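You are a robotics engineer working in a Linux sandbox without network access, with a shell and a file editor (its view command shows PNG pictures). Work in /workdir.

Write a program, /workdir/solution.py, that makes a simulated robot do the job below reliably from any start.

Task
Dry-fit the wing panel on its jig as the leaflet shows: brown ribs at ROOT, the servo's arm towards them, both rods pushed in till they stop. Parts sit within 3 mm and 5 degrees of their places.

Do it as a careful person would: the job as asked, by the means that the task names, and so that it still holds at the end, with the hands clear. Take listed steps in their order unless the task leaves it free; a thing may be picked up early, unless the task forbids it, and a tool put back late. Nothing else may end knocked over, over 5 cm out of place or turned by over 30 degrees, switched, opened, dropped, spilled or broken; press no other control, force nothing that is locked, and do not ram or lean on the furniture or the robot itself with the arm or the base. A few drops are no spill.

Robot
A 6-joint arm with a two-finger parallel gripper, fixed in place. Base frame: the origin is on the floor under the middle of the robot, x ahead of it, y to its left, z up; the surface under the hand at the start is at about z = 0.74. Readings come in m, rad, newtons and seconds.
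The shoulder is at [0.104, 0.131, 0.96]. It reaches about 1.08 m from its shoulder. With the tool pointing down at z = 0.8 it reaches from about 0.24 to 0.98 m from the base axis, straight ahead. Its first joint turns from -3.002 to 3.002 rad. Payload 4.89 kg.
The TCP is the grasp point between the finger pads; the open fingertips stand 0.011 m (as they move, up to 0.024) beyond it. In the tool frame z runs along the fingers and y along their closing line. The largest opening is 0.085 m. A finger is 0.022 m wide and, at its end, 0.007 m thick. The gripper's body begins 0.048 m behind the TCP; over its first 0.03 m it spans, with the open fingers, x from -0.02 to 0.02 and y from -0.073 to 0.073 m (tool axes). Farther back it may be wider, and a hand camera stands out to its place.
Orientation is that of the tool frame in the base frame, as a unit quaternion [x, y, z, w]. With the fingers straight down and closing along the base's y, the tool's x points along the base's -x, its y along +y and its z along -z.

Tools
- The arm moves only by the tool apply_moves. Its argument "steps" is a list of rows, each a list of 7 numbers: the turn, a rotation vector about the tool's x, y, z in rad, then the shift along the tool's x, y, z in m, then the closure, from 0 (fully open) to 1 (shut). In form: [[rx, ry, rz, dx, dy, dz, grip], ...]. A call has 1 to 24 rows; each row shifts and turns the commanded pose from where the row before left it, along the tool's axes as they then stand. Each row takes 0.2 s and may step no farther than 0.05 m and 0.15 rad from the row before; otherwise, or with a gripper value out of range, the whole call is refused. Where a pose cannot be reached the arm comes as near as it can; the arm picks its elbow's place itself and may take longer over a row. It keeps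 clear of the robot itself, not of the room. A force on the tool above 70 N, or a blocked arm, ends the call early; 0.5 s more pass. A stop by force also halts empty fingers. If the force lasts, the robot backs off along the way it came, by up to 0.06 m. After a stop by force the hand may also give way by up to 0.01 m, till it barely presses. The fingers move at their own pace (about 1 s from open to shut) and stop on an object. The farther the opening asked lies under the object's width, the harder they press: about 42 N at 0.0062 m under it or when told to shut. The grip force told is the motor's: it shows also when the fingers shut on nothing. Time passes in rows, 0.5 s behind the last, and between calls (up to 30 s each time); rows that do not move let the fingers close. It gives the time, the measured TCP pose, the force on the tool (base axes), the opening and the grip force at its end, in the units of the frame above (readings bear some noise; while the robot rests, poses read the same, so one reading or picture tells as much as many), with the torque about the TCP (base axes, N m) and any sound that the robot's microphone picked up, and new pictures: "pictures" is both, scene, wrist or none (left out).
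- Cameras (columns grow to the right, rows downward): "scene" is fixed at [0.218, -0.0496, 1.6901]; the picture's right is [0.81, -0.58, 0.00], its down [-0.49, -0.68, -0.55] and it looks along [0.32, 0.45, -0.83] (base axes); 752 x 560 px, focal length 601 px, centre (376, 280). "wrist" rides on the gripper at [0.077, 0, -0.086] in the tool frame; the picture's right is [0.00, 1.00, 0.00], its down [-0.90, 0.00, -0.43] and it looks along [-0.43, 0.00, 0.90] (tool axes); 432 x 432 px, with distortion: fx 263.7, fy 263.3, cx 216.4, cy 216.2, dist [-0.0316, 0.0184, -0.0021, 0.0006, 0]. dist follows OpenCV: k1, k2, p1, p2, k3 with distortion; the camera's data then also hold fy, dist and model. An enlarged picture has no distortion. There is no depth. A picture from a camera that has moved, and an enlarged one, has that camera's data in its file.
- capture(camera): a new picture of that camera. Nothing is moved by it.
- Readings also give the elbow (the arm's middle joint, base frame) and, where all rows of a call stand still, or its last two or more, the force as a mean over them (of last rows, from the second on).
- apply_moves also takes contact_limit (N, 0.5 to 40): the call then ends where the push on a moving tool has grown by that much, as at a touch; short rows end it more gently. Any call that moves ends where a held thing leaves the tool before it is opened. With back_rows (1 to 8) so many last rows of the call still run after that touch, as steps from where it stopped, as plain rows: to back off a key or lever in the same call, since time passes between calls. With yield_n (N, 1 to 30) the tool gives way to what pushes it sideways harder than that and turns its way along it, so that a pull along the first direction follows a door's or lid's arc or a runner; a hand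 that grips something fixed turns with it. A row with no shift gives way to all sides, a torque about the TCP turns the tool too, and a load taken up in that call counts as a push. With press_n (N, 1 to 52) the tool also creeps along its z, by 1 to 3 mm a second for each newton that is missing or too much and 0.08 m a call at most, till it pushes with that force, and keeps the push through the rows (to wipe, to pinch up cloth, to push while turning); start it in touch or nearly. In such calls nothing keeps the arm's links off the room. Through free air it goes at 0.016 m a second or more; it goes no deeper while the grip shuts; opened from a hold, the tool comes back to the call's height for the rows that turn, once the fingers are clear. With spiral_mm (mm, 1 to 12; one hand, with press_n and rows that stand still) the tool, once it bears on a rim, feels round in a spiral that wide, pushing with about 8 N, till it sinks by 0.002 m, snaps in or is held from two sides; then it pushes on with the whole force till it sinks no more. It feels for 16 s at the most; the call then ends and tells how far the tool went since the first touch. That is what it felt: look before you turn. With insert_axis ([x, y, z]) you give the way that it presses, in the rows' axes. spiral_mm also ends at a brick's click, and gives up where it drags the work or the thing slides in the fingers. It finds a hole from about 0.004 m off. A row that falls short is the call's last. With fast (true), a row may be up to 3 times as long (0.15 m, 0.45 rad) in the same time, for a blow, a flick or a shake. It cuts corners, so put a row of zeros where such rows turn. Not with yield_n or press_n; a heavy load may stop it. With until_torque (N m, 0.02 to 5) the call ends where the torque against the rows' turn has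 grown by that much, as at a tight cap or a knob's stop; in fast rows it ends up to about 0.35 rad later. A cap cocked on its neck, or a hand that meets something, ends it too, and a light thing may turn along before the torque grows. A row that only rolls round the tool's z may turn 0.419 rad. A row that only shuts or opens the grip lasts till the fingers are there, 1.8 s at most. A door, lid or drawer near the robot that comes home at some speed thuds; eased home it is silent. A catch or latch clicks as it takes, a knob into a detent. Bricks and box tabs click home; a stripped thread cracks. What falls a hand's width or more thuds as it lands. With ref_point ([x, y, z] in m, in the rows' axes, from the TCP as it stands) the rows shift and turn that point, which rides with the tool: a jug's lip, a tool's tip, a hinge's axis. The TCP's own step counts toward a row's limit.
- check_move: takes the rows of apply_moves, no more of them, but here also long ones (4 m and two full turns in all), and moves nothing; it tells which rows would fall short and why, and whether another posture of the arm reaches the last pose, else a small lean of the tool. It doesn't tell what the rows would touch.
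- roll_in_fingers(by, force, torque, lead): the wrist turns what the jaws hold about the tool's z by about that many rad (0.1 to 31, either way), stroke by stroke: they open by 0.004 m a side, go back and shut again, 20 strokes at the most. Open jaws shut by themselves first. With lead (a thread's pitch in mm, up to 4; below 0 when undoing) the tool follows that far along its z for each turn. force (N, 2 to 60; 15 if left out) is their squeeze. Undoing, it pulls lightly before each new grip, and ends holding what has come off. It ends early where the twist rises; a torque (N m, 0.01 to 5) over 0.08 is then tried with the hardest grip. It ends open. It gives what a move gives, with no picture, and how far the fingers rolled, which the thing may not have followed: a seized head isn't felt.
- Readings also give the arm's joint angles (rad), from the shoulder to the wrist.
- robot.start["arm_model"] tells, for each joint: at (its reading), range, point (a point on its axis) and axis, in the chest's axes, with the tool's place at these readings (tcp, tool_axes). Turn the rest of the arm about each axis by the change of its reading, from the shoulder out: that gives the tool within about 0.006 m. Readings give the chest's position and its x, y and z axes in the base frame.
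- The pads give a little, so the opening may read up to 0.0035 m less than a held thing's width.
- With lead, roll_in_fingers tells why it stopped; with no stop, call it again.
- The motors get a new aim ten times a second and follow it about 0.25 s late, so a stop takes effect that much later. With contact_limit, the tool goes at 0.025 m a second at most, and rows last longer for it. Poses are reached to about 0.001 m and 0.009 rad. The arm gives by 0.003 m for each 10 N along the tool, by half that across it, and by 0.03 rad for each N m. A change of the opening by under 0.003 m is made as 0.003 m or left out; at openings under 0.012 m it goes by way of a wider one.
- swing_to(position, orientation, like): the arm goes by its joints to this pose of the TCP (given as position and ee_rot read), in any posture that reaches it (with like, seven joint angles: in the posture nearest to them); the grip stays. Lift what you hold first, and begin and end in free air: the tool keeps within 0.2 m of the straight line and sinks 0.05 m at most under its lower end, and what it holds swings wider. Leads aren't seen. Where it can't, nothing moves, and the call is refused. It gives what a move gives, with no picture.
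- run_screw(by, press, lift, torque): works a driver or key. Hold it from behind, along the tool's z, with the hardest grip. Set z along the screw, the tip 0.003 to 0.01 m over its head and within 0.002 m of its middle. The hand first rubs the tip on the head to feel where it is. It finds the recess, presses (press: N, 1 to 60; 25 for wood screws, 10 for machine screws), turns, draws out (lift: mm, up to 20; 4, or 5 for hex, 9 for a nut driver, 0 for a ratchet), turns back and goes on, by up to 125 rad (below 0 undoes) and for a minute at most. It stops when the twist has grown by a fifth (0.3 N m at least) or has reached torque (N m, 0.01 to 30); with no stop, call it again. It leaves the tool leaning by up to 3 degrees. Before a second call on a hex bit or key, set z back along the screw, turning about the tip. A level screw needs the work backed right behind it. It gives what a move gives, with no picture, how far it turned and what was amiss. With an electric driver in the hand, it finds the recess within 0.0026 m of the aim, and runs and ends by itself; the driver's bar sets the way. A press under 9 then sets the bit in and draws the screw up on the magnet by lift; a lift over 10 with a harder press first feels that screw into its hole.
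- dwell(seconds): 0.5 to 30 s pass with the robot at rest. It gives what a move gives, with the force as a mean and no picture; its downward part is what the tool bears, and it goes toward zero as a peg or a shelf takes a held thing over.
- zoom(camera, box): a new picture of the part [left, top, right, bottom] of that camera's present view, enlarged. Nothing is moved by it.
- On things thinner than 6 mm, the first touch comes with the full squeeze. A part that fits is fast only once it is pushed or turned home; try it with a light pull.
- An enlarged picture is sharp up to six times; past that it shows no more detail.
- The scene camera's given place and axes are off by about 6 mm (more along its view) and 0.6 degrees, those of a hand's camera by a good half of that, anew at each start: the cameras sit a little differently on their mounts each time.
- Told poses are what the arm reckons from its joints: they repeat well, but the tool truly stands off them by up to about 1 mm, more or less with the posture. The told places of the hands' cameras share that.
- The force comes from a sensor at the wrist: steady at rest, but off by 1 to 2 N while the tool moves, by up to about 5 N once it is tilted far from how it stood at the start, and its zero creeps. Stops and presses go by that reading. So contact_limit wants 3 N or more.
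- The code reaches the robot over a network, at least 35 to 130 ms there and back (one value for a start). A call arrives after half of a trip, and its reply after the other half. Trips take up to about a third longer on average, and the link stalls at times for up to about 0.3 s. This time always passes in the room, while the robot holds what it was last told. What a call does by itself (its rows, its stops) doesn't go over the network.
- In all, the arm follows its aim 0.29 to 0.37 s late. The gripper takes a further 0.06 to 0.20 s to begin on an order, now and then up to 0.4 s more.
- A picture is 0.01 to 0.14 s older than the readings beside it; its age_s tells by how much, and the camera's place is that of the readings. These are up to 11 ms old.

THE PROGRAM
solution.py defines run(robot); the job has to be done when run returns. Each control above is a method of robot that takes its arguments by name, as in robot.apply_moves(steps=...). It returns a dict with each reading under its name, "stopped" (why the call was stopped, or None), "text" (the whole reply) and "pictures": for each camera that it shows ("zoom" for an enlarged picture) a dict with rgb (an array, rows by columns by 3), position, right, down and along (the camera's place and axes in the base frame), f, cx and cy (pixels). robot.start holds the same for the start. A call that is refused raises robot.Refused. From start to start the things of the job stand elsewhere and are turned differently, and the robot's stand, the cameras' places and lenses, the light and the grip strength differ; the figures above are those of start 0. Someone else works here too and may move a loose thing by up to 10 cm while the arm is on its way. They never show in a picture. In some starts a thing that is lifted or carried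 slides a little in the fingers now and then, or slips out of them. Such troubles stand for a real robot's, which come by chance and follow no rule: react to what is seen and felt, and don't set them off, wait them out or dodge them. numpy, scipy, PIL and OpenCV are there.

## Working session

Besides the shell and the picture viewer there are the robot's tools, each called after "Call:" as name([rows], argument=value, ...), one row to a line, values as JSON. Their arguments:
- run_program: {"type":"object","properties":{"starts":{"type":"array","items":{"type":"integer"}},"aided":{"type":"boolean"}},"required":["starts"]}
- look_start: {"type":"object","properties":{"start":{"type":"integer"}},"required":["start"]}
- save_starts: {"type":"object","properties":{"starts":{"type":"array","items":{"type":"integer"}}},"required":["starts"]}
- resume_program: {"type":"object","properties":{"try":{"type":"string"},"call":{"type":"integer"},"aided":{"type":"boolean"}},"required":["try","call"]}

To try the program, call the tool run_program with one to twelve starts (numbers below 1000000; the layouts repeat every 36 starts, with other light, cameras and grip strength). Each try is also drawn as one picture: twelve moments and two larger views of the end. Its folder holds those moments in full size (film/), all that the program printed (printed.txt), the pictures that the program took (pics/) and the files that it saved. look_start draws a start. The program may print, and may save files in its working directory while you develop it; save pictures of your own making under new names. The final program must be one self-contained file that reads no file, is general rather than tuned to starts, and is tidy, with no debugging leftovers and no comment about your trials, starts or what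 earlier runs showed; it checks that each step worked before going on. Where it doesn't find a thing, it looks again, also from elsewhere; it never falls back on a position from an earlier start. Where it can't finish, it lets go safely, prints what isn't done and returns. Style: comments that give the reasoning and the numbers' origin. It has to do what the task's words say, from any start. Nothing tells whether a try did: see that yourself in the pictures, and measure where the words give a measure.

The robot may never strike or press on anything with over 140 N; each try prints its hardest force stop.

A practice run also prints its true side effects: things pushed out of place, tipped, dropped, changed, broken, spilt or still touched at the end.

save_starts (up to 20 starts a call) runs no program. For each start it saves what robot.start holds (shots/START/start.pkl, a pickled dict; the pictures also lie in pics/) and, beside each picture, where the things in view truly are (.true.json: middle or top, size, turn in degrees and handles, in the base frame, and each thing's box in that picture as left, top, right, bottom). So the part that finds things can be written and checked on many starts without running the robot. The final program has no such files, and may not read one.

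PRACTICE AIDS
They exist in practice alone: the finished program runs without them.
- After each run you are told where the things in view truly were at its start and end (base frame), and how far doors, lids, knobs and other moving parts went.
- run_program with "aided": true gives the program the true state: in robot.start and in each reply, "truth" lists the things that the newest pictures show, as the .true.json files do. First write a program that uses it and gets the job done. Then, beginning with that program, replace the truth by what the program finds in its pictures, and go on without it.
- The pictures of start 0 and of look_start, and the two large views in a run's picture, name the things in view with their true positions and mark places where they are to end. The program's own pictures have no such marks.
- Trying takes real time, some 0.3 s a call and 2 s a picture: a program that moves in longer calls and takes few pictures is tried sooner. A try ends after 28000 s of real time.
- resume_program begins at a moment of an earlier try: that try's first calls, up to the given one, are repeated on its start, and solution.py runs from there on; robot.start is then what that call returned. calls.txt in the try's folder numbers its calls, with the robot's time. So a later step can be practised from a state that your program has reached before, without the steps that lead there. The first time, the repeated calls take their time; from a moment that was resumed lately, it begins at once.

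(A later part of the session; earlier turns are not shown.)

```bash
cd /workdir && cat src/40_search.py src/50_bench.py
```

```text
# ---------------------------------------------------------------------------------------------
# Finding things
# ---------------------------------------------------------------------------------------------

class Plan:
    """A view from above of the level z, between two corners, pieced together from pictures.
    Each spot is taken from the camera that stood most nearly over it."""

    def __init__(self, pictures, low, high, z, pitch):
        self.low, self.z, self.pitch = np.asarray(low, float), z, pitch
        x, y = np.meshgrid(*[np.arange(a, b, pitch) for a, b in zip(low, high)])
        self.points = points = np.dstack([x, y, np.full_like(x, z)])
        self.rgb, nearest = np.zeros(points.shape, np.float32), np.full(x.shape, np.inf)
        for picture in pictures:
            pixels = picture.project(points)
            away = np.linalg.norm(points - picture.eye, axis=2)
            better = ((pixels > -1) & (pixels < picture.limit + 3)).all(2) & (away < nearest)
            self.rgb[better], nearest[better] = picture.colours(pixels)[better], away[better]

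    def bars(self, image, length, width, count):
        """The best places (score, x, y, degrees) for a bar that is bright in the image and has
        darker ground on both sides and at both ends."""
        def blur(picture, along, across):
            return cv2.blur(picture, [2 * int(side / self.pitch / 2) + 1 for side in (along, across)])

        def beside(picture, distance, axis):
            return np.maximum(*[np.roll(picture, side * round(distance / self.pitch), axis)
                                for side in (-1, 1)])

        rim = min(2 + width / 12, 6)
        found, size = [], np.array(image.shape[::-1])
        # Half a step of the angle moves the bar's ends by a third of its width.
        steps = int(np.clip(180 / np.degrees(4 / 3 * min(width, 12) / length), 60, 180))
        for degrees in np.arange(steps) * 180 / steps:
            warp = cv2.getRotationMatrix2D((0, 0), degrees, 1)
            corners = np.array([(0, 0), size * (1, 0), size * (0, 1), size]) @ warp[:, :2].T
            warp[:, 2] = 20 - corners.min(0)
            turned = cv2.warpAffine(image, warp, (np.ptp(corners, axis=0) + 40).astype(int))
            core = blur(turned, 4 * rim, max(0.7 * width, width - 8))
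            ridge = core - beside(blur(turned, 4 * rim, rim), width / 2 + 1.5 * rim, 0)
            ends = beside(blur(np.maximum(ridge, 0), 2 * rim, 0), length / 2 + 3 * rim, 1)
            score = blur(ridge, length, 0) - 0.3 * ends
            for _ in range(count):
                _, best, _, (column, row) = cv2.minMaxLoc(score)
                spot = cv2.invertAffineTransform(warp) @ (column, row, 1)
                found.append((best, *(self.low + self.pitch * spot), degrees))
                half = (np.array([0.6 * length, width / 2 + 4]) / self.pitch).astype(int)
                cv2.rectangle(score, (column, row) - half, (column, row) + half, -1, cv2.FILLED)
        kept = []
        for bar in sorted(found, reverse=True):
            offsets = [carry(inverse(shift(*other[1:3]) @ turn("z", other[3])), (*bar[1:3], 0))
                       for other in kept]
            if all(abs(along) > 0.6 * length or abs(across) > width / 2 + 5 + abs(along) / 10
                   for along, across, _ in offsets):
                kept.append(bar)
            if len(kept) == count:
                break
        return kept


def spot_jig(pictures, low, high, z, pitch):
    """The jig's rough pose, but for its two ends: a white oblong of the board's size. Or None."""
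    plan = Plan(pictures, low, high, z, pitch)
    palest = plan.rgb.min(2)
    white = np.clip(palest / (np.percentile(palest, 99) + 1) / 0.3 - 1.3, 0, 1).astype(np.float32)
    score, x, y, degrees = plan.bars(white, BOARD[1], BOARD[0], 1)[0]
    return shift(x, y, z) @ turn("z", degrees - 90) if score > 0.45 else None


def fit_jig(pose, pictures, spread, bodies=(), mount_spread=(1e-3, 1e-4)):
    """Refines the jig's pose by its printed lines and its pegs. Gives the pose, the camera's
    mounting error and the share of the lines found. Both spreads are (mm, degrees)."""
    sigmas = np.repeat([spread[0], np.radians(spread[1]), mount_spread[0], np.radians(mount_spread[1])], 3)
    hand = pictures[0].owner
    mount = hand.mount_error

    def project(marks, change):
        return marks.picture.project(carry(pose @ from_vector(change[:6]), marks.points),
                                     marks.picture.told @ mount @ from_vector(change[6:]))

    change, evidence = np.zeros(12), Evidence()
    for reach, tries in ((np.clip(4 * spread[0], 3, 12), 6), (3, 0)):
        marks = [line_marks(p, pose @ from_vector(change[:6]), bodies, reach) for p in pictures]
        marks = [m for m in marks if m]
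        if marks:
            change, evidence = solve(marks, project, sigmas, change, tries)
            hand.mount_error = mount @ from_vector(change[6:])
    return pose @ from_vector(change[:6]), evidence.share


def colour_share(kind, pose, pictures, bodies=()):
    """How much of the part shows in its own colours, judged by the patch that does worst."""
    shares, seen_tints = [], []
    for points, colours in kind.patches:
        points, colours = carry(pose, points), colours or kind.colours_at(pose)
        tints = [p.owner.tint(colour) for p in pictures if len(colour := p.samples(points, bodies))]
        if tints:
            # The lamp's glare can bleach a patch in one view, so the best view counts for half.
            views = [likeness(view, colours).mean() for view in tints if 3 * len(view) > max(map(len, tints))]
            shares.append((likeness(np.concatenate(tints), colours).mean() + max(views)) / 2)
            seen_tints += tints
    if not shares:
        return 0.0
    if kind.name.endswith("rib"):
        # In shade a pale rib is as dark as a brown one, but it stays yellower: this mix of the
        # two hues is about 0 for pale wood and 0.15 for brown wood in any light.
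        redness = np.median(np.concatenate(seen_tints) @ (1, 0.55, 0))
        debug("redness", redness, np.median(np.concatenate(seen_tints), 0))
        if (redness > 0.075) != (kind.name == "brown rib"):
            return 0.5 * min(shares)
    return min(shares)


def novelty(part, pictures, known):
    """How much of the part shows in its colours where no known part would account for them.
    A known part's edges may pass for a new part at another height or on another side."""
    if any(other.place is None and other.covers(part) for other in known):
        return 0.0
    near = [other for other in known if np.linalg.norm(other.axis[:, None] - part.axis, axis=2).min() < 80]
    fresh = []
    for picture, (points, colours) in itertools.product(pictures, part.kind.patches):
        points = carry(part.pose, points)
        points = points[picture.sees(points)]
        if len(points):
            tints = picture.owner.tint(picture.samples(points))
            alike = likeness(tints, colours or part.kind.colours_at(part.pose))
            beyond = points + 100 * unit(points - picture.eye)
            for other in near:
                back = inverse(other.pose)
                behind = other.kind.solid.blocks(carry(back, beyond), carry(back, picture.eye), 1.5)
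                alike *= 1 - behind * likeness(tints, other.kind.colours_at(other.pose))
            fresh.extend(alike)
    return sum(fresh) / max(len(fresh), 1)


def best_match(kind, poses, pictures, spread, bodies=()):
    """The part as it shows in the pictures, fitted from whichever of the poses does best."""
    matches = []
    for pose in poses:
        pose, evidence = fit(kind.solid, kind.colours_at(pose), pose, pictures, spread, bodies)
        part = Part(kind, pose, evidence.share, colour_share(kind, pose, pictures, bodies), evidence.crossing)
        # A side with few edges would win by its share alone. In doubt, a part stands upright.
        matches.append((max(evidence.surplus, 1e-3 * part.edges) * part.colour * (1.15 if part.upright else 1), part))
    debug("match", kind.name, *["%.2f/%.2f/%d" % (m.edges, m.colour, e) for e, m in matches])
    return max(matches, key=lambda match: match[0])[1]


def centred(part, pictures, bodies):
    """A long part's edges look the same when it is shifted along itself. This gives its pose,
    shifted by up to 50 mm to where its colours begin and end."""
    solid = part.kind.solid
    if solid.size[0] < 100:
        return part.pose
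    steps = int(solid.size[0] / 2)
    axis = carry(part.pose, solid.middle + np.outer(2 * np.arange(steps + 50) - steps - 49, (1, 0, 0)))
    votes = np.zeros(len(axis))
    for picture in pictures:
        tints = picture.owner.tint(picture.colours(picture.project(axis)[None]))[0]
        votes += picture.sees(axis, bodies) * (likeness(tints, part.kind.colours_at(part.pose)) - 0.4)
    shifts = np.arange(-50, 51, 2)
    # The small charge on the shift keeps the pose where the pictures don't tell.
    merits = np.convolve(votes, np.ones(steps), "valid") - 0.08 * np.abs(shifts)
    return part.pose @ shift(shifts[merits.argmax()])


def identify(part, pictures, bodies, anyhow):
    """The best match near the part's pose: on any of its sides, and either way round. With
    anyhow, it may also lean on something."""
    kind = part.kind
    match = best_match(kind, [part.pose], pictures, (2, 1.5, 3, 2, 1.5, 0.5 + 200 / kind.solid.size[0]), bodies)
    # White on white, a fitted part shows too little to tell its sides apart anew.
    rounds = 0 if part.let_in and match.sure else 3
    for round_ in range(rounds):
        last = match
        middle = Part(kind, centred(match, pictures, bodies))
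        poses = kind.laid(middle.ground, [np.eye(4), *kind.sides, *kind.leanings * anyhow])
        if anyhow:                      # what it rests on isn't known
            poses = [shift(*middle.middle - carry(pose, kind.solid.middle)) @ pose for pose in poses]
        spread = (4, 3, 5, 9, 4, 2) if anyhow and round_ == 0 else (3, 1.5, 3, 4, 2, 1)
        match = best_match(kind, [match.pose, *poses], pictures, spread, bodies)
        if np.abs(match.corners - last.corners).max() < 2 or match.score < 0.05:
            break
    return best_match(kind, [match.pose], pictures, (2, 1, 1, 3, 1, 1), bodies)


def sightings(kind, upright, pictures, plan, clutter):
    """The kind's matches, upright or else on its sides, where the plan looks most like it."""
    lies = [np.eye(4)] if upright else kind.sides
    if not lies:
        return []
    size, colours = np.abs(lies[0][:2, :3]) @ kind.solid.size, kind.colours_at(lies[0])
    if kind.name == "servo":            # its red label sets it apart from all other dark things
        size, colours = (18, 18), SERVO_LABEL
    # The leaflet's drawings would pass for parts, and a rack's edge for the black rod.
    allowed = plan.rgb.any(2) & ~clutter.at(clutter.paper, plan.points)
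    if kind.name == "black rod":
        allowed &= ~clutter.at(clutter.racks, plan.points)
    image = likeness(pictures[0].owner.tint(cv2.GaussianBlur(plan.rgb, (0, 0), 0.7)), colours) * allowed
    bars = plan.bars(image.astype(np.float32), *size, len(kind.places) + 3)
    spots = [shift(x, y, plan.z - 7) @ turn("z", degrees) for strength, x, y, degrees in bars if strength > 0.18]
    matches = []
    if kind.rod:                        # it hardly stands out from its cradle, whose edges do
        spots = [spot for spot in spots if not clutter.in_cradle(spot[:3, 3])
                 or abs(spot[:3, 0] @ clutter.cradle[:3, 1]) > 0.15]
        matches = [best_match(kind, [clutter.cradle @ shift(y=side * CRADLE_PITCH / 2)], pictures,
                              (4, 3, 0.3, 0.1, 0.1, 2)) for side in (-1, 1)]
    matches += [best_match(kind, kind.laid(spot, lies), pictures, (4, 3, 7, 3, 2, 1 + 150 / size[0]))
                for spot in spots]
    return [match for match in matches if not clutter.explains(match)]


# ---------------------------------------------------------------------------------------------
# The bench: where the jig, the parts and everything else stand
# ---------------------------------------------------------------------------------------------

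STATED_TABLE = 740
# The stretch of bench that belongs to this kit, and the same up to its front edge (jig's axes).
WORK_AREA = box((-270, 420), (-560, 490), (0, 0))
FRONT_AREA = box((-390, 290), (-560, 490), (0, 0))


def lean(pose, pivot, degrees):
    """The pose, leant towards the robot about the pivot, which brings far things into reach."""
    bearing = shift(*pivot) @ turn("z", np.degrees(np.arctan2(pivot[1], pivot[0])))
    return bearing @ turn("y", -degrees) @ inverse(bearing) @ pose


class Clutter:
    """Maps of what isn't part of the kit: racks, the leaflet, other people's things."""

    def __init__(self, plan, hand, jig):
        self.low, self.pitch, self.table = plan.low, plan.pitch, jig[2, 3] - BOARD[2]
        tints = hand.tint(cv2.GaussianBlur(plan.rgb, (0, 0), 1))
        self.bare = np.linalg.norm((tints - hand.table_tint)[..., :2], axis=2) < 0.14
        self.bare &= plan.rgb.any(2)
        self.wall = plan.points[0, self.bare.mean(0) > 0.1, 0].max()    # where the bench ends behind
        dark = (likeness(tints, FIXTURE) > 0.5) & plan.rgb.any(2)
        self.racks = self.filtered(self.filtered(dark, cv2.MORPH_OPEN, 11), cv2.MORPH_DILATE, 9) > 0
        self.things = self.filtered(~self.bare & ~dark & plan.rgb.any(2), cv2.MORPH_CLOSE, 8)
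        self.erase(carry(jig, JIG.extremes), 12)
        # Leaflets are the only things behind the jig and the ribs' rack that fill a square of 60 mm.
        filled = cv2.blur(self.things.astype(np.float32), [int(60 / self.pitch)] * 2) > 0.8
        filled = self.filtered(filled & (plan.points[..., 0] > jig[0, 3] + 130), cv2.MORPH_DILATE, 60)
        self.leaflet = np.cumsum(filled & self.things, axis=1) > 0
        # Another job's leaflet may stand in line with ours at the map's edge, and hardly show.
        rim = np.abs(plan.points[..., 1] - plan.points[..., 1].mean()) > len(self.bare) * self.pitch / 2 - 30
        self.leaflet |= rim & (plan.points[..., 0] > jig[0, 3] + 200)
        self.paper = self.filtered(self.leaflet | (plan.points[..., 0] > self.wall), cv2.MORPH_DILATE, 14) > 0
        _, x, y, degrees = plan.bars(dark.astype(np.float32), *CRADLE, 1)[0]
        self.cradle = shift(x, y, self.table + CRADLE_SEAT) @ turn("z", degrees)
        self.heights = None

    def filtered(self, image, operation, width):
        return cv2.morphologyEx(image.astype(np.uint8), operation, np.ones([int(width / self.pitch)] * 2))

    def erase(self, corners, margin):
        outline = cv2.convexHull(((corners[:, :2] - self.low) / self.pitch).astype(np.int32))
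        cv2.fillConvexPoly(self.things, outline, 0)
        cv2.polylines(self.things, [outline], True, 0, int(2 * margin / self.pitch))

    def rate_heights(self, parts):
        """What is left besides the parts may be 70 mm high. A leaflet is 265 mm high and leans
< truncated lines 263-367 >
...the leaflet's height until the jig is known."""
        hand, level = self.hand, STATED_TABLE + BOARD[2]
        above = shift(450, 0, STATED_TABLE + 340) @ DOWN
        for bearing in (None, 0, 25, -25, 50, -50):
            if bearing is not None:
                self.go(turn("z", bearing) @ above, above[2, 3])
            for picture in (hand.scene(), hand.picture()):
                rough = spot_jig([picture], (200, -900), (1100, 900), level, 4)
                if rough is None:
                    continue
                self.go(shift(*rough[:2, 3] - (30, 0), above[2, 3]) @ DOWN, above[2, 3])
                view = hand.picture()
                rough = spot_jig([view], rough[:2, 3] - 260, rough[:2, 3] + 260, level, 2)
                if rough is None:
                    continue
                views = [view, *[hand.enlarged((x, 140), 216) for x in (130, 302)]]
                rough = fit(BARE_BOARD, [], rough, views, (5, 5, 5, 0.5, 0.5, 1.5))[0]
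                # The spars' lines lie off centre, which tells ROOT from TIP.
                self.jig, score = max((fit_jig(rough @ turn("z", way), views, (1, 0.2))
                                       for way in (0, 180)), key=lambda found: found[1])
                debug("jig", to_vector(self.jig), score)
                if score > 0.4:
                    return views
        raise Trouble("the jig is nowhere to be seen")

    def calibrate(self, views):
        """Finds how the camera truly sits on the hand, and the jig to a tenth of a millimetre,
        from views of the jig with the hand turned and tilted."""
        hand = self.hand
        # The turns grow by degrees, so that the error never shows as a jump from one printed
        # line to the next, which is only 3.7 mm away.
        for x, y, z, yaw, pitch in ((-10, 0, 170, 0, 0), (-10, 0, 130, 12, 10), (-10, 0, 110, 35, 22),
                                    (0, -20, 100, 90, 0), (0, -40, 100, 90, -25), (-20, 0, 100, -20, -20),
                                    (0, 30, 100, -90, -20), (0, 0, 110, -90, 20)):
            self.hover(self.jig @ shift(x, y, z) @ turn("z", yaw) @ turn("y", pitch) @ DOWN)
            views += [hand.picture(), hand.enlarged((216, 130), 216)]
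            self.jig, score = fit_jig(self.jig, views, (2, 0.4), mount_spread=(2, 0.4))
        debug("calibrate", to_vector(self.jig), score, to_vector(hand.mount_error) * [1, 1, 1, 1e3, 1e3, 1e3])
        if score < 0.4:
            raise Trouble("the jig's lines don't agree between the views")
        spots = carry(self.jig, [(x, y, 0) for x in range(-60, 61, 20) for y in range(-132, 133, 44)])
        ring = carry(self.jig, [(x, y, -BOARD[2]) for x in (-180, -150, -120, 125) for y in range(-160, 161, 20)])
        # The first view shows the jig with the table round it, and sets the brightness. Its white
        # may be overexposed, so the hue comes from wherever the jig isn't.
        whites = np.concatenate([view.samples(spots) for view in views])
        hue = np.median(unit(whites[whites.max(1) < 245]), 0)
        hand.white = hue * (np.median(views[0].samples(spots), 0) / hue).max()
        hand.table_tint = hand.tint(np.median(views[0].samples(ring), 0))
        debug("white", hand.white, np.median(views[0].samples(spots), 0), hand.table_tint)

    # The parts -------------------------------------------------------------------------------

    def overfly(self, area):
        """Pictures that cover the area (corners in the jig's axes), mostly twice over."""
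        hand, pictures = self.hand, []
        first, last = np.clip([area[:, 1].min() + 50, area[:, 1].max() - 80], -510, 410)
        rows = np.linspace(first, last, max(2, 1 + int(np.ceil((last - first) / 150))))
        if carry(inverse(self.jig), hand.aim[:3, 3])[1] > rows.mean():
            rows = rows[::-1]
        hand.open_to(FULL_GAP)
        for y in rows:
            # From this height the picture's two upper quarters cover 650 by 300 mm of bench.
            # Beside the leaflet there is less bench to cover.
            x = np.clip(area[:, 0].mean() + 10, -80, np.interp(y, (-150, 300), (85, 20)))
            self.hover(self.jig @ shift(x, y - 50, 325) @ turn("z", -90) @ DOWN)
            pictures += [hand.enlarged((x, 108), 216) for x in (108, 324)]
        return pictures

    def plan(self, pictures, area, height):
        corners = carry(self.jig, area)
        return Plan(pictures, corners.min(0)[:2], corners.max(0)[:2], self.table + height, 1.25)

    def survey(self, wanted):
        """Maps the bench and finds the wanted parts, which stand on the table or in racks."""
        pictures = self.overfly(WORK_AREA)
        plan = self.plan(pictures, WORK_AREA, 16)
        clutter = Clutter(plan, self.hand, self.jig)
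        missing = collections.Counter(wanted)
        # Most parts stand upright; those that aren't found so are looked for on their sides.
        for upright in (True, False):
            matches = [match for kind in +missing for match in sightings(kind, upright, pictures, plan, clutter)]
            for match in sorted(matches, key=lambda match: -match.score):
                taken = any(match.covers(part) or part.covers(match) for part in self.parts)
                if match.sure and missing[match.kind] and not taken:
                    missing[match.kind] -= 1
                    self.parts.append(match)
        clutter.rate_heights(self.parts)
        self.clutter = clutter
        debug_plan(plan, clutter)

    def find(self, kind, gone=None):
        """Finds one more part of the kind: first near where one has gone missing, then anywhere,
        then from elsewhere. It may lie on the table, on the jig or on what is fitted there."""
        # A white strip on the white jig doesn't show in a plan, but its edges still fit where it
        # is likely to be: in its place, or under the spot where it went missing.
        areas, likely = [WORK_AREA, FRONT_AREA], [self.jig @ place for place in kind.places]
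        if gone:
            beside = [Part(kind, shift(*across * gone.bearing[:3, 1]) @ gone.pose) for across in (0, -12, 12)]
            likely += [shift(z=-self.fall(part)) @ part.pose for part in beside]
            x, y, _ = carry(inverse(self.jig), gone.middle)
            reach = 130 + kind.solid.size[0] / 2
            near = box((x - reach, x + reach), (y - reach, y + reach), (0, 0))
            areas.insert(0, np.clip(near, FRONT_AREA[0], WORK_AREA[-1]))
        for area in areas:
            pictures = self.overfly(area)
            plans = [self.plan(pictures, area, height) for height in (8, 26, 46)]
            matches = [match for plan, upright in itertools.product(plans, (True, False))
                       for match in sightings(kind, upright, pictures, plan, self.clutter)]
            matches += [best_match(kind, [pose], pictures, (5, 5, 4, 3, 1, 2)) for pose in likely]
            # From afar even a faint match is worth a close look, unless a known part explains it.
            promise = {match: match.edges * min(match.colour, novelty(match, pictures, self.parts))
                       for match in matches}
            matches = sorted((match for match in matches if promise[match] > 0.04), key=promise.get, reverse=True)
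            distinct = [match for k, match in enumerate(matches) if all(
                np.linalg.norm(match.middle - better.middle) > 6 for better in matches[:k])]
            for part in distinct[:6]:
                debug("try", part.middle, part.edges, part.colour, promise[part] / part.edges)
                if self.confirm(part):
                    self.parts.append(part)
                    return part
        raise Lost(f"no further {kind.name} is to be seen")

    def vantage(self, target, bearing, slant):
        """A hand pose whose camera sees the target, slanting by so many degrees along the bearing:
        the nearest and most upright one that is in reach and clear of everything."""
        gripper = self.hand.gripper(FULL_GAP).points
        for distance, degrees in itertools.product((210, 260, 320, 380), range(0, 46, 5)):
            eye = shift(*target) @ turn("z", bearing) @ turn("y", -slant) @ shift(z=distance)
            pose = shift(*eye[:3, 3]) @ turn("z", bearing) @ DOWN @ shift(*-CAMERA[:3, 3])
            pose = lean(pose, target, degrees)
            points = carry(pose, gripper)
            if (reachable(pose, 25) and np.hypot(*pose[:2, 3]) > 300 and points[:, 2].min() > self.table + 75
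                    and not self.clutter.hits(points - (0, 0, 15))):
                return distance + 3 * degrees, pose
        return np.inf, None

    def inspect(self, part):
        """Close pictures of the part, taken across its length at two slants."""
        hand, options = self.hand, []
        for side in (-90, 90):
            costs, poses = zip(*[self.vantage(part.middle, heading(part.bearing) + side, slant)
                                 for slant in (28, -6)])
            if np.isfinite(sum(costs)):
                options.append((sum(costs) + 0.2 * abs(posture(poses[0])[1]), poses))
        pictures = []
        for pose in min(options, key=lambda option: option[0])[1] if options else ():
            self.go(pose, self.table + 110)
            if hand.gap < FULL_GAP - 2:
                hand.open_to(FULL_GAP)
            pictures += self.close_ups(part)
        return pictures

    def close_ups(self, part):
        """Enlarged pictures that between them show the whole part."""
        corners = carry(inverse(self.hand.pose @ CAMERA), part.corners)
        pixels = PICTURE_SIZE / 2 + FOCAL_LENGTH * corners[:, :2] / corners[:, 2:]
        low, high = np.clip([pixels.min(0) - 22, pixels.max(0) + 22], 0, PICTURE_SIZE)
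        count = 1 + int(high[0] - low[0] > 260)
        size = max((high[0] - low[0]) / count, high[1] - low[1], PICTURE_SIZE / 5)
        return [self.hand.enlarged((x, (low[1] + high[1]) / 2), size)
                for x in np.linspace(low[0], high[0], 2 * count + 1)[1::2]]

    def confirm(self, part):
        """Looks closely at a part and settles its pose, its side and which way round it lies.
        Returns whether it is there. One that is not yet known may have fallen, and lean on something."""
        new, floated = part not in self.parts, False
        for _ in range(4):
            pictures, before = self.inspect(part), part.middle
            if not pictures:
                return False
            match = identify(part, pictures, self.around(part), anyhow=new)
            if part.kind.rod:
                match = self.at_rest(match, pictures, self.around(part))
            # The edge of a board or a sheet may pass for a long part, but it has no ends.
            if new: debug("novelty", novelty(match, pictures, self.parts))
            if (not match.sure or match.ends < 0.1 or self.sunk(match) or self.clutter.explains(match)
                    or new and novelty(match, pictures, self.parts) < 0.3):
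                debug("refused", match.middle, match.edges, match.colour, match.ends)
                return False
            part.pose, part.edges, part.colour = match.pose, match.edges, match.colour
            if np.linalg.norm(part.middle - before) > 8 and not floated:
                continue
            # With nothing to hold it up there, it is looked at again lower down. After that,
            # only a very good match is believed.
            fall = self.fall(part)
            if fall < 3 or floated:
                if floated: debug("floated", fall, part.edges)
                return fall < 3 or part.edges > 0.45
            part.pose, floated = shift(z=-fall) @ part.pose, True
        return False

    def fall(self, part):
        """How far the part could sink before both of its halves were held up."""
        solid, falls = part.kind.solid, []
        for side in (-1, 1):
            def half(points):
                return points[side * (points[:, 0] - solid.middle[0]) > -0.1 * solid.size[0]]

            points = carry(part.pose, half(solid.points))
            most = (points[:, 2] - self.clutter.tops(points)).min() - 4 * self.clutter.in_cradle(part.middle)
            others = [(JIG, self.jig), *self.bodies(points, but=part, margin=most + 2)]
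            rims = np.vstack([carry(pose, other.points) for other, pose in others])
            depth = 0
            # Its edges may come down on something, or its faces on something's edges.
            while (depth < most and solid.clearance(half(carry(inverse(part.pose), rims + (0, 0, depth))), 1) >= 1
                   and all(other.clearance(carry(inverse(pose), points - (0, 0, depth)), 1) >= 1 for other, pose in others)):
                depth += 1
            falls.append(depth)
        return max(falls)

    def at_rest(self, rod, pictures, bodies):
        """A rod's shading hides its outline, and a band of it may pass for the whole rod at
        another height. So it is also fitted as lying level on the table or in the cradle."""
        rest = self.table + CRADLE_SEAT * self.clutter.in_cradle(rod.middle)
        if rod.middle[2] > rest + 18:
            return rod
        level = shift(*rod.middle[:2], rest) @ turn("z", heading(rod.bearing))
        resting = best_match(rod.kind, [level @ shift(y=y) for y in (-3, 0, 3)], pictures,
                             (2, 1, 0.1, 0.1, 0.05, 1), bodies)
        debug("rest", rod.middle, rod.score, resting.middle, resting.score)
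        return resting if resting.score > 0.7 * rod.score else rod

    def sunk(self, part):
        """Whether a sighting puts the part into the table or the jig's board."""
        in_board = BARE_BOARD.distance(carry(inverse(self.jig), part.corners))
        return part.corners[:, 2].min() < self.table - 4 or (in_board < -3).sum() > 1

    def vacant(self, points, but):
        """Whether the table is bare at the points, with no part but that one within 8 mm."""
        on_map = self.clutter.at(self.clutter.bare, points) | (points[:, 0] < self.clutter.low[0] + 30)
        return on_map.mean() > 0.97 and all(
            np.hypot(*(carry(pose, solid.points)[:, None] - points)[..., :2].T).min() > 8
            for solid, pose in self.bodies(points, but))

    def on_bare_table(self, part, but=None):
        return np.abs(part.ground[2, 3] - self.table) < 4 and self.vacant(part.axis, but or part)

    def free_spots(self, part):
        """Ground frames on bare table in front of the jig, with room for the part and the fingers."""
        half = part.kind.solid.size[0] / 2 + 15
        patch = np.array([(x, y, 0) for x in np.linspace(-half, half, 30) for y in range(-40, 41, 8)])
        for y, x in itertools.product((0, -80, 80, -160, 160, -240, 240), (-165, -195, -220)):
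            ground = self.jig @ shift(x, y, -BOARD[2]) @ turn("z", 90)
            if self.vacant(carry(ground, patch), but=part):
                yield ground
```

```bash
cd /workdir && sed -n 44,165p src/50_bench.py; cat src/60_grip.py
```

```text
    def erase(self, corners, margin):
        outline = cv2.convexHull(((corners[:, :2] - self.low) / self.pitch).astype(np.int32))
        cv2.fillConvexPoly(self.things, outline, 0)
        cv2.polylines(self.things, [outline], True, 0, int(2 * margin / self.pitch))

    def rate_heights(self, parts):
        """What is left besides the parts may be 70 mm high. A leaflet is 265 mm high and leans
        back by 0.6 mm for each mm of height. All get a margin of 10 mm."""
        for part in parts:
            self.erase(part.corners, 8)
        wedge = np.minimum(np.cumsum(self.leaflet, axis=1) * self.pitch / 0.6, 275)
        heights = np.where(self.leaflet, wedge, 70 * self.filtered(self.things, cv2.MORPH_OPEN, 16))
        self.heights = cv2.dilate(heights.astype(np.float32), np.ones([int(20 / self.pitch)] * 2))

    def at(self, image, points):
        cells = np.round((points[..., :2] - self.low) / self.pitch).astype(int)
        cells = np.clip(cells, 0, np.array(image.shape[::-1]) - 1)
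        return image[cells[..., 1], cells[..., 0]]

    def in_cradle(self, point):
        return (np.abs(carry(inverse(self.cradle), point)[:2]) < np.divide(CRADLE, 2)).all()

    def explains(self, part):
        """Whether a sighting may be just the edge of the leaflet or the wall or, for a rod, that
        of a rack."""
        if self.at(self.paper, part.axis).mean() > 0.7 or part.middle[0] > self.wall - 60:
            return True
        return part.kind.rod and self.at(self.racks, part.axis).mean() > 0.8 and not self.in_cradle(part.middle)

    def hits(self, points):
        """Whether any of the points may touch something tall. Nothing is known of what stands
        more than 80 mm to the left and right of the map: it may be a wall."""
        half = len(self.bare) * self.pitch / 2
        beyond = (np.abs(points[:, 1] - self.low[1] - half) > half + 80) | (points[:, 0] > self.wall - 15)
        heights = np.where(beyond, np.inf, self.at(self.heights, points))
        return ((heights > 0) & (points[:, 2] < self.table + heights)).any()

    def rack_depth(self, points):
        """How deep the points may go into a rack: with their pegs, racks are 18 mm high."""
        return (self.table + 19 - points[self.at(self.racks, points), 2]).max(initial=0)

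    def rack_inroad(self, points):
        """How far the points reach sideways into a rack's plate, which is 8 mm thick or more."""
        inside = cv2.distanceTransform(self.racks.astype(np.uint8), cv2.DIST_L2, 3) * self.pitch
        return self.at(inside, points[points[:, 2] < self.table + 7]).max(initial=0)

    def tops(self, points):
        """How high whatever stands under each of the points may be: a part may have hidden a rack."""
        return self.table + np.maximum(18 * ~self.at(self.bare, points), self.at(self.heights, points))


class Bench:
    def __init__(self, hand):
        self.hand, self.parts = hand, []
        self.jig = self.clutter = None
        self.bumps = []                 # where the fingers met something that wasn't foreseen

    @property
    def table(self):
        return self.jig[2, 3] - BOARD[2]

    def bodies(self, near, but=None, margin=60):
        """The solids and poses of the parts that come within the margin of the points' box."""
        low, high = near.min(0) - margin, near.max(0) + margin
        return [(part.kind.solid, part.pose) for part in self.parts if part is not but
                and (part.corners.max(0) > low).all() and (part.corners.min(0) < high).all()]

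    def around(self, part):
        """What may hide or touch the part."""
        return [(JIG, self.jig), *self.bodies(part.corners, but=part)]

    # Getting about ---------------------------------------------------------------------------

    def go(self, target, level, load=np.empty((0, 3))):
        """Takes the hand to the target by a way at that level or higher on which neither the
        gripper nor its load (points in the tool's axes) meets anything tall."""
        hand = self.hand
        points = np.vstack([hand.gripper(hand.gap).points[::3], load])

        def clear(way):
            poses = [blend(start, end, share) for start, end in zip(way, way[1:-1])
                     for share in np.linspace(0, 1, 12)]
            inside = all(np.hypot(*pose[:2, 3]) > 300 and reachable(pose, 10) for pose in way[1:-2])
            return inside and not any(self.clutter.hits(carry(pose, points)) for pose in poses)

        ways = [hand.way(target, level + rise, retreat)
                for rise in (0, 50, 120, 250) for retreat in (0, 50, 100, 170)]
        way = next(filter(clear, ways), None) if self.clutter else ways[0]
        if way is None:
            raise Mishap("there is no clear way for the arm")
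        if len(load):                   # it may have slid in the fingers and hang lower
            stop = hand.move(*way[:-1]) or hand.move(target, stride=4, contact_limit=6)
        else:
            stop = hand.move(*way)
        if stop:
            debug("STOP", stop)
            raise Mishap("the arm was stopped on its way")

    def hover(self, pose):
        """Takes the empty hand to a pose from which to look, as near to this one as it reaches."""
        for _ in range(5):
            if not reachable(pose, 30):
                pose = lean(pose, (pose @ CAMERA)[:3, 3], 5)
        while not reachable(pose, 30) and np.hypot(*pose[:2, 3]) > 500:
            pose = shift(*-10 * unit(pose[:2, 3])) @ pose
        self.go(pose, STATED_TABLE + 120)

    # The jig ---------------------------------------------------------------------------------

    def find_jig(self):
        """Spots the jig in the scene camera, else in the wrist camera, and then makes sure of it
        from right above. The hand stays over the leaflet's height until the jig is known."""
        hand, level = self.hand, STATED_TABLE + BOARD[2]
        above = shift(450, 0, STATED_TABLE + 340) @ DOWN
        for bearing in (None, 0, 25, -25, 50, -50):
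            if bearing is not None:
                self.go(turn("z", bearing) @ above, above[2, 3])
            for picture in (hand.scene(), hand.picture()):
                rough = spot_jig([picture], (200, -900), (1100, 900), level, 4)
                if rough is None:
                    continue
# ---------------------------------------------------------------------------------------------
# Choosing a grip
# ---------------------------------------------------------------------------------------------

@dataclass
class Grip:
    tool: np.ndarray                # the tool's pose in the part's axes while it holds it
    approach: np.ndarray            # the same before the fingers close, when it may lean sideways
    width: float
    cost: float
    balanced: bool                  # whether it is upright and over the part's centre of weight
    opening: float = None
    goal: np.ndarray = None

    @property
    def release(self):
        """The opening that lets the part go. Under 12 mm the fingers would open wider first."""
        return max(self.width + 5, 13)


def grips_on(part):
    """Every way to hold the part from above as it lies, the more natural the cheaper."""
    kind, solid = part.kind, part.kind.solid
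    filling = solid.filling()
    # A small part also fits between the fingers lengthwise.
    for way in (0, 90) if solid.size[0] < 70 else (0,):
        bearing = inverse(part.squared) @ part.bearing @ turn("z", way)
        points = carry(inverse(bearing), np.vstack([solid.points, filling]))
        centre, origin = carry(inverse(bearing), [filling.mean(0), (0, 0, solid.middle[2])])[:, 0]
        for station in np.add(kind.stations, origin):
            between = points[np.abs(points[:, 0] - station) < 11]
            if len(between):
                # Held off its centre of weight, a part that slides in the fingers also tips.
                yield from grips_at(part, bearing, station, between, abs(station - centre) / 12 + way / 45)


def grips_at(part, bearing, station, between, cost):
    """The grips at one station along the bearing, where the pads face the points between."""
    bottom, top = between[:, 2].min(), between[:, 2].max()
    rim = between[np.abs(between[:, 1] - between[:, 1].mean()) > 0.3 * np.ptp(between[:, 1]), 2].max(initial=bottom)
    if top > rim + 12:                  # the servo's arm may stand up between the fingers
        top = rim
    depths = part.kind.depths if part.upright else (min(top - bottom - 0.8, 20), (top - bottom) / 2)
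    pitches = (0, -12, 12, -25, 25, -35, 35, -42, 42) + (-55, 55) * (not part.upright)
    # A thin part swings square to fingers that lean sideways; a wide one would stay askew.
    sides = (0, -5, 5, -9, 9) if np.ptp(between[:, 1]) < 8.5 else (0,)
    for (rank, depth), flip, pitch, side in itertools.product(enumerate(depths), (0, 180), pitches, sides):
        held = between[between[:, 2] > top - depth - 1, 1]
        if np.ptp(held) < min(part.kind.solid.size) / 2:    # just the servo's arm, or a post
            continue
        # On a part that lies flat, the depth is that of the fingertips' lower corners.
        corner = 0 if part.upright else 11 * np.sin(np.radians(abs(pitch)))
        tips = bearing @ shift(station, (held.min() + held.max()) / 2, top - depth + corner)
        tool = turn("y", pitch) @ turn("z", flip) @ DOWN @ shift(z=-fingertip(np.ptp(held)))
        # The camera sees less of the part where it leans down towards it.
        tilt = abs(pitch) / (6 if (pitch < 0) == (flip == 0) else 10) + abs(side) / 2
        yield Grip(tips @ tool, tips @ turn("x", side) @ tool, np.ptp(held), cost + rank + tilt,
                   balanced=cost < 0.4 and not (tilt or rank))


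def presses_on(part, gripper):
    """Poses at which the shut gripper's tips bear on the part's top, nearest to its middle first."""
    solid = part.kind.solid
    under_tips = np.array(list(itertools.product((-9, 0, 9), range(-6, 7, 2), np.arange(-30, 30, 0.5))))
    for station, way in itertools.product(sorted(part.kind.stations, key=abs)[:9], (0, 180, 90, 270)):
        over = part.bearing @ shift(station) @ turn("z", way)
        inside = under_tips[solid.distance(carry(inverse(part.pose) @ over, under_tips)) < 0]
        if len(inside):
            pose = over @ shift(z=inside[:, 2].max()) @ DOWN @ shift(z=-fingertip(0))
            if gripper.clearance(carry(shift(z=4) @ inverse(pose) @ part.pose, solid.points), 3) > 1.5:
                yield pose


def crowding(bench, part, pose, gap):
    """A cost for the gripper at this pose: infinite if it would touch the table, the jig, a part
    or something tall, and growing as it comes near them or goes into a rack."""
    gripper = bench.hand.gripper(gap)
    points, back = carry(pose, gripper.points), inverse(pose)
    if points[:, 2].min() < bench.table - 0.6 or bench.clutter.hits(points):
        return np.inf
    room = 3.0
    for solid, place in [(JIG, bench.jig), *bench.bodies(points[points[:, 2] < pose[2, 3] + 50], but=part)]:
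        room = min(solid.clearance(carry(inverse(place), points), room),
                   gripper.clearance(carry(back @ place, solid.points), room))
        if room < 0.4:
            return np.inf
    bumps = sum(np.linalg.norm(bump - pose[:3, 3]) < 25 for bump in bench.bumps)
    return 1.5 * (3 - room) + 0.4 * bench.clutter.rack_depth(points) + 4 * bumps


def pinches(bench, part, pose, grip):
    """Whether the pads would shut on something else as well as the part."""
    others = np.vstack([carry(inverse(pose) @ place, solid.points) for solid, place in bench.around(part)])
    between = (np.abs(others[:, :2]) < (11, grip.width / 2 + 6)).all(1)
    return (others[between, 2] < fingertip(grip.width)).any()


def choose_grip(bench, part, goals=(), surcharge=lambda grip: 0):
    """The cheapest grip that is clear and in reach both where the part lies and at one of the
    goals (poses of the part; none means anywhere). None if there is no such grip."""
    lying, grips, best = part.squared, list(grips_on(part)), None
    for grip in grips:
        grip.cost += surcharge(grip)
    for grip in sorted(grips, key=lambda grip: grip.cost):
        if grip.cost >= (best.cost if best else np.inf):
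            break
        pose = lying @ grip.approach
        if not (reachable(pose) and reachable(shift(z=50) @ pose)):
            continue
        if pinches(bench, part, lying @ grip.tool, grip):
            continue
        grip.cost += abs(posture(pose)[1]) / 200
        cost, grip.opening = min((crowding(bench, part, pose, gap) + (grip.width + 12 - gap) / 4, gap)
                                 for gap in (grip.width + 12, grip.release))
        if np.isfinite(cost) and goals:
            costs = [crowding(bench, part, goal @ grip.tool, grip.release) + abs(posture(goal @ grip.tool)[1]) / 200
                     if reachable(shift(z=70) @ goal @ grip.tool) else np.inf for goal in goals]
            cost, grip.goal = cost + min(costs), goals[np.argmin(costs)]
        grip.cost += cost
        if grip.cost < (best.cost if best else np.inf):
            best = grip
    return best
```

```bash
cd /workdir && sed -n 1,300p src/70_job.py
```

```text
# ---------------------------------------------------------------------------------------------
# The job
# ---------------------------------------------------------------------------------------------

ROD_START = 96      # a rod's nose stands 8 mm before the first rib when it is this far out
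ROD_LEFT = 27       # the fingers stand 4 mm before the jig's end stops when it is this far out
SHUT = 1.5          # the thinnest part reads as 4 mm between the fingers, and nothing as under 1 mm


class Job:
    def __init__(self, robot):
        self.hand = Hand(robot)
        self.bench = Bench(self.hand)
        self.steps = [(kind, place) for kind in make_kit() for place in kind.places]
        self.part = self.grip = None    # what the hand holds, and how
        self.held = None                # that part's pose in the tool's axes, as last seen
        self.last = None                # the part last worked on
        self.in_doubt = False           # whether fitted parts may have been upset
        self.mishaps = set()

    # Taking and carrying ---------------------------------------------------------------------

    def take(self, part, grip):
        """Grips and lifts the part. Returns whether it lies between the pads as planned."""
        hand, bench, kind = self.hand, self.bench, part.kind
        debug("plan", to_vector(part.squared @ grip.approach @ inverse(DOWN)) * [1, 1, 1, 57, 57, 57], grip.cost, grip.opening, grip.width)
        hand.open_to(grip.opening)
        # A last look from just above, in case someone has moved it meanwhile.
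        bench.go(shift(z=45) @ part.squared @ grip.approach, bench.table + 110)
        match = best_match(kind, [part.pose], [hand.picture()], (0.5, 0.7, 0.4, 1, 0.2, 0.3), bench.around(part))
        debug("hover", to_vector(inverse(part.pose) @ match.pose) * [1, 1, 1, 57, 57, 57])
        if match.edges < 0.4 * part.edges and match.colour < 0.6 * part.colour:
            raise self.snag(part, part.squared @ grip.approach, f"the {kind.name} is no longer where it was")
        part.pose = match.pose
        pose = part.squared @ grip.approach
        over = part.corners[:, 2].max() + 10 + fingertip(grip.opening) - pose[2, 3]
        stop = (hand.move(shift(z=min(over, 45)) @ pose, stride=5, contact_limit=5)
                or hand.move(pose, stride=1.5, contact_limit=4))
        if stop and hand.pose[2, 3] > pose[2, 3] + 1.5:
            raise self.snag(part, pose, f"the fingers met something on their way down to the {kind.name}")
        if hand.force[2] > 3:
            hand.move(shift(z=1) @ hand.aim)
        picture = hand.picture()
        hand.open_to(0)
        debug("grip", stop and "stop", hand.gap, grip.width, hand.reading["grip_force"], hand.force, (picture.hand - pose)[:3, 3])
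        # The pads centre the part and square it up; its length, height and slope stay as they were.
        off = to_vector(inverse(pose) @ picture.hand)
        if hand.gap < SHUT:
            hand.open_to(grip.opening)
            part.snags += 1             # this counts twice
            raise self.snag(part, pose, f"the fingers shut on nothing at the {kind.name}")
        self.part, self.grip = part, grip
        self.held = inverse(grip.tool @ from_vector(off * (1, 0, 1, 0, 1, 0)))
        as_planned, grip.width = abs(hand.gap - grip.width) < 3, hand.gap
        if hand.move(shift(z=20) @ hand.aim, stride=3, contact_limit=10):
            self.check_hold()
            self.let_go()
            raise self.snag(part, pose, f"the {kind.name} is stuck")
        part.snags = 0
        return as_planned

    def snag(self, part, pose, what):
        """Notes that the part could not be taken at this pose of the tool."""
        part.snags += 1
        self.bench.bumps.append(pose[:3, 3])
        return Mishap(what)

    def check_hold(self):
        hand, part = self.hand, self.part
        part.pose = hand.pose @ self.held
        if hand.gap < SHUT:
            part.edges, self.part, self.in_doubt = 0, None, True
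            raise Mishap(f"the {part.kind.name} is not between the fingers")

    def carry_to(self, pose):
        """Takes the held part to the pose, 12 mm over the highest thing near its way."""
        hand, bench, solid = self.hand, self.bench, self.part.kind.solid
        tools = (hand.aim, pose @ inverse(self.held))
        load = carry(self.held, solid.points[::3])
        hanging = max(-(np.vstack([load, hand.gripper(hand.gap).points]) @ tool[2, :3]).min() for tool in tools)
        ends = np.array([(*tool[:2, 3], bench.table) for tool in tools])
        near = bench.bodies(ends, but=self.part, margin=np.linalg.norm(load, axis=1).max() + 25)
        # The cradle and the tray's post are lower than a spar on the jig.
        top = max([bench.jig[2, 3] + 14, *[carry(at, body.extremes)[:, 2].max() for body, at in near]])
        try:
            bench.go(tools[1], top + 12 + hanging, load)
        finally:
            self.check_hold()

    def sight(self, slides=(), margin=1):
        """Measures how the part sits in the fingers. It may have slid down by one of the slides
        (mm), if that explains the picture better by the margin (a factor)."""
        hand, kind = self.hand, self.part.kind
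        self.check_hold()
        # This square shows the part from the fingers to 100 mm before them.
        picture = hand.enlarged((216, 170), 220)
        pose = picture.hand @ self.held
        match = best_match(kind, [pose], [picture], (0.6, 0.2, 0.3, 0.3, 0.3, 0.2))
        slid = [best_match(kind, [shift(z=-slide) @ pose], [picture], (1, 0.2, 1.2, 0.5, 1, 0.2)) for slide in slides]
        best = max([match, *slid], key=lambda other: other.edges * (margin if other is match else 1))
        debug("held", to_vector(inverse(pose) @ best.pose) * [1, 1, 1, 57, 57, 57], match.edges, *[m.edges for m in slid])
        debug_truth(hand, Part(kind, pose), best)
        if best is not match: debug("SLID", (best.pose - pose)[2, 3])
        self.held = inverse(picture.hand) @ best.pose

    def offsets(self, goal):
        """How the held part stands off the goal (a pose in the jig's axes): the move in the base
        frame that would take it there, and how far its corners are off along the jig's axes."""
        bench, part = self.bench, self.part
        self.check_hold()
        picture = self.hand.picture()
        part.pose = picture.hand @ self.held
        # The arm's reckoning is off by up to 1 mm, so the jig is fitted anew in the same picture.
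        jig, score = fit_jig(bench.jig, [picture], (0.25, 0.04), bench.bodies(carry(bench.jig, JIG.extremes)))
        misses = carry(inverse(jig), part.corners) - carry(goal, part.kind.solid.extremes)
        debug("   jig", to_vector(inverse(bench.jig) @ jig)[:3], score, "miss", misses.mean(0), np.ptp(misses, axis=0) / 2)
        return jig @ goal @ inverse(part.pose), misses

    def line_up(self, goal, leeway, retreat):
        """Brings the held part to within leeway of the goal. The arm ignores shifts under 1 mm
        and turns under half a degree, so it goes away (by retreat) and comes back. Each turn
        lands up to 0.3 degrees off, so the tool isn't turned again once its heading is good."""
        hand = self.hand
        for attempt in range(8):
            correction, misses = self.offsets(goal)
            allowed = np.multiply(leeway, 1 + attempt / 8)
            if (np.abs(misses) < allowed).all():
                return
            target = blend(hand.aim, correction @ hand.aim, 1 if attempt == 0 else 0.7)
            away = retreat @ target @ turn("z", 1.5)
            if (np.ptp(misses, axis=0) < 1.3 * allowed).all():
                share = 0.9 if np.abs(misses.mean(0)).max() > 1 else 0.6
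                target = shift(*-share * self.bench.jig[:3, :3] @ misses.mean(0)) @ hand.aim
                away = retreat @ target
            hand.move(away, target, stride=6)

    def let_go(self):
        hand = self.hand
        self.part.pose = hand.pose @ self.held
        hand.open_to(self.grip.release)
        self.part = None
        hand.move(shift(z=45) @ hand.aim, stride=8)

    # Laying a part ready ---------------------------------------------------------------------

    def parking(self, lies):
        """A pose over bare table for the held part, in the first of the lies that the hand can give it."""
        hand, bench, kind = self.hand, self.bench, self.part.kind
        grounds = list(itertools.islice(bench.free_spots(self.part), 6))
        ways = (0, 180) if kind.solid.size[0] > 70 else (0, 90, 180, 270)
        for lie, ground in itertools.product(lies, grounds):
            tools = []
            for way in ways:
                tool = kind.laid(ground @ turn("z", way), [lie])[0] @ inverse(self.held)
                rise = bench.table + 0.5 - carry(tool, hand.gripper(hand.gap).points)[:, 2].min()
                tool = shift(z=max(rise, 0)) @ tool
                # Leant back by over 45 degrees, the wrist would come down on the table's edge.
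                if (rise < 9 and reachable(tool) and tool[0, 2] < 0.7
                        and np.isfinite(crowding(bench, self.part, tool, hand.gap))):
                    tools.append(tool)
            if tools:
                return min(tools, key=lambda tool: abs(posture(tool)[1])) @ self.held
        raise Mishap(f"there is no bare table on which to lay the {kind.name}")

    def park(self, *lies):
        """Lowers the held part onto bare table until it, or the fingertips, touch. Failing the
        lies, it goes down as it hangs under a hand that points straight down."""
        hanging = Part(self.part.kind, DOWN @ self.held)
        askew = frame((inverse(hanging.bearing) @ hanging.pose)[:3, :3])
        self.carry_to(shift(z=22) @ self.parking([*lies, hanging.lie, askew]))
        self.hand.move(shift(z=-34) @ self.hand.aim, stride=1.5, contact_limit=4)
        self.check_hold()

    def stand_up(self):
        """Rights a thin part that is held flat, by its edges. The hand tips up until the part
        stands on its foot on the lower pad and leans by 24 degrees: more than it takes to topple
        a spar (16), and less than it takes to slide. The fingers open a little, it falls towards
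        the palm, and they shut on its faces."""
        hand, bench, solid = self.hand, self.bench, self.part.kind.solid
        # The hand tips towards the robot, in front of the jig. Its wrist then hangs 180 mm
        # under the TCP, and has to clear the wing.
        spot = carry(bench.jig, (-150, 0, 250))
        outward = shift(*spot) @ turn("z", np.degrees(np.arctan2(spot[1], spot[0])))
        rolled = DOWN @ turn("z", -90 if self.held[1, 2] > 0 else 90)
        self.carry_to(outward @ rolled @ self.held)
        stop = hand.move(outward @ turn("y", 114) @ rolled)
        if not stop:
            hand.open_to(self.grip.width + 4)
            hand.open_to(0)
        debug("topple", stop, hand.gap)
        toppled = hand.gap < solid.size[1] + 2
        if toppled:
            station = carry(inverse(self.held), (0, 0, 0))[0]
            foot = shift(z=fingertip(solid.size[1]) - 3.2)
            self.held = foot @ turn("z", 180 * (self.held[0, 0] > 0)) @ inverse(DOWN) @ shift(-station)
            self.grip.width = solid.size[1]
        hand.move(outward @ rolled)
        self.check_hold()
        self.park()
        if toppled:
            # Its foot is 3 mm inside the fingertips: it drops that far, and is squared up again.
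            hand.open_to(self.grip.release)
            hand.open_to(0)

    def press_along(self, start, way, then=np.zeros(3)):
        """Feels down for a touch near the start, and goes along the way, pressing with 4 N. Then it
        goes a little farther without pressing, and rises. Returns the way that it went pressing."""
        hand = self.hand
        self.bench.go(shift(z=15) @ start, self.bench.table + 110)
        if not hand.move(shift(z=-4) @ start, stride=1, contact_limit=3):
            raise Mishap("the fingertips found nothing to press on")
        debug("touch", (hand.pose - start)[2, 3], hand.force)
        touch = hand.aim
        stop = hand.move(touch, shift(*way) @ touch, stride=max(0.9, np.linalg.norm(way) / 20), press_n=4, contact_limit=12)
        debug("pressed", stop, hand.force, (hand.pose - touch)[:3, 3])
        end = hand.aim = hand.pose
        hand.move(shift(*then) @ end, shift(*then + (0, 0, 45)) @ end, stride=8)
        return (end - touch)[:3, 3] * (1, 1, 0)

    def roll_over(self, part):
        """Tips an edge strip that lies on the table onto its next side. It is too wide to topple
        between the fingers, and a hand that turned it would have one finger under it. So one
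        pad presses on its top, near the edge, and draws that forward until the strip falls over.
        Returns whether there was room for that."""
        hand, bench, solid = self.hand, self.bench, part.kind.solid
        # In these axes it has to roll towards +y. Upside down, its high back has to come first.
        lying = inverse(part.ground) @ part.pose
        forward = lying[1, 2] < 0 if lying[2, 2] > -0.5 else lying[1, 1] > 0
        ground = shift(z=bench.table - part.ground[2, 3]) @ part.ground @ turn("z", 0 if forward else 180)
        section = carry(inverse(ground) @ part.pose, solid.corners)[:, 1:]
        section[:, 1] -= section[:, 1].min()
        top = section[:, 1].max()
        # The pad's edge is rounded: it bears 2 mm farther out than its face.
        edge, gap = section[section[:, 1] > top - 2.8, 0].max() - 5.5, 45
        start = min([ground @ shift(0, edge - gap / 2, top) @ turn("z", way) @ DOWN @ shift(z=-fingertip(gap))
                     for way in (0, 180)], key=lambda pose: abs(posture(pose)[1]))
        ahead = ground[:3, 1]
        rolled = Part(part.kind, shift(*12 * ahead) @ part.pose)
        debug("roll", edge, top)
        if not (bench.on_bare_table(part) and bench.on_bare_table(rolled, but=part) and all(
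                reachable(pose) and crowding(bench, part, pose, gap) < 3
                for pose in (start, shift(*20 * ahead - (0, 0, top - 2)) @ start))):
            return False
        hand.open_to(gap)
        self.press_along(start, (top + 2) * ahead, then=4 * ahead)
        part.pose = shift(*-6 * ahead) @ rolled.pose
        return True

    def drag(self, part):
        """Presses the shut fingertips on the part's top and draws it to where the fingers can get
        round it or, failing that, as far as it will slide. The pads grip it better than the bench."""
        hand, bench = self.hand, self.bench
        # Raised a little, its points are clear of what it rests on.
        points = carry(part.pose, part.kind.solid.points) + (0, 0, 1.5)
        plumb = [grip for grip in grips_on(part) if (part.squared @ grip.approach)[:3, 2] @ part.bearing[:3, 2] < -0.999]
        presses = list(filter(reachable, presses_on(part, hand.gripper(0))))

        def slides(way):
            passed = np.vstack([points + share * way for share in np.linspace(0.1, 1, 10)])
            return (passed[:, 0].min() > bench.clutter.low[0] - 60 and not bench.clutter.hits(passed)
                    and bench.clutter.rack_inroad(passed) < bench.clutter.rack_inroad(points) + 2
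                    and all(solid.clearance(carry(inverse(pose), passed), 1) > 0
                            for solid, pose in [(JIG, bench.jig), *bench.bodies(passed, but=part)]))

        def cost(way):
            poses = [(shift(*way) @ part.squared @ grip.tool, grip) for grip in plumb[::2]]
            costs = [grip.cost + crowding(bench, part, pose, grip.width + 12) for pose, grip in poses
                     if not pinches(bench, part, pose, grip)]
            return min([*np.add(costs, np.linalg.norm(way) / 20), 100 - np.linalg.norm(way)])

        # It is hemmed in along the jig's axes, or along its own.
        bearings = np.add.outer([heading(bench.jig), heading(part.bearing)], (0, 90, 180, 270)).ravel()
        ways = [carry(turn("z", degrees), (length, 0, 0)) for length in (10, 22, 45, 90) for degrees in bearings]
        for way, press in itertools.product(sorted(filter(slides, ways), key=cost), presses):
            if all(np.isfinite(crowding(bench, part, shift(*share * way) @ press, 0)) for share in (0, 0.5, 1)):
                debug("drag", way, cost(way))
                hand.open_to(0)
                part.pose = shift(*self.press_along(press, way)) @ part.pose
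                return
        part.snags += 2
        raise Mishap(f"there is no room for the fingers round the {part.kind.name}")

    def make_room(self, part):
        """Lays aside a loose part that stands in the fingers' way, or else drags the part clear."""
        bench, points = self.bench, carry(part.pose, part.kind.solid.points)
        gaps = {other: other.kind.solid.clearance(carry(inverse(other.pose), points), 14)
                for other in bench.parts if other is not part and other.place is None}
        for other in sorted((other for other in gaps if gaps[other] < 14), key=gaps.get):
            if not bench.confirm(other):
                bench.parts.remove(other)
                return
            if choose_grip(bench, other):
                debug("aside", other.kind.name)
                self.lay_ready(other)
                return
        self.drag(part)

    def lay_ready(self, part):
        """Takes one step towards having the part upright, with room for the fingers."""
        kind = part.kind
```

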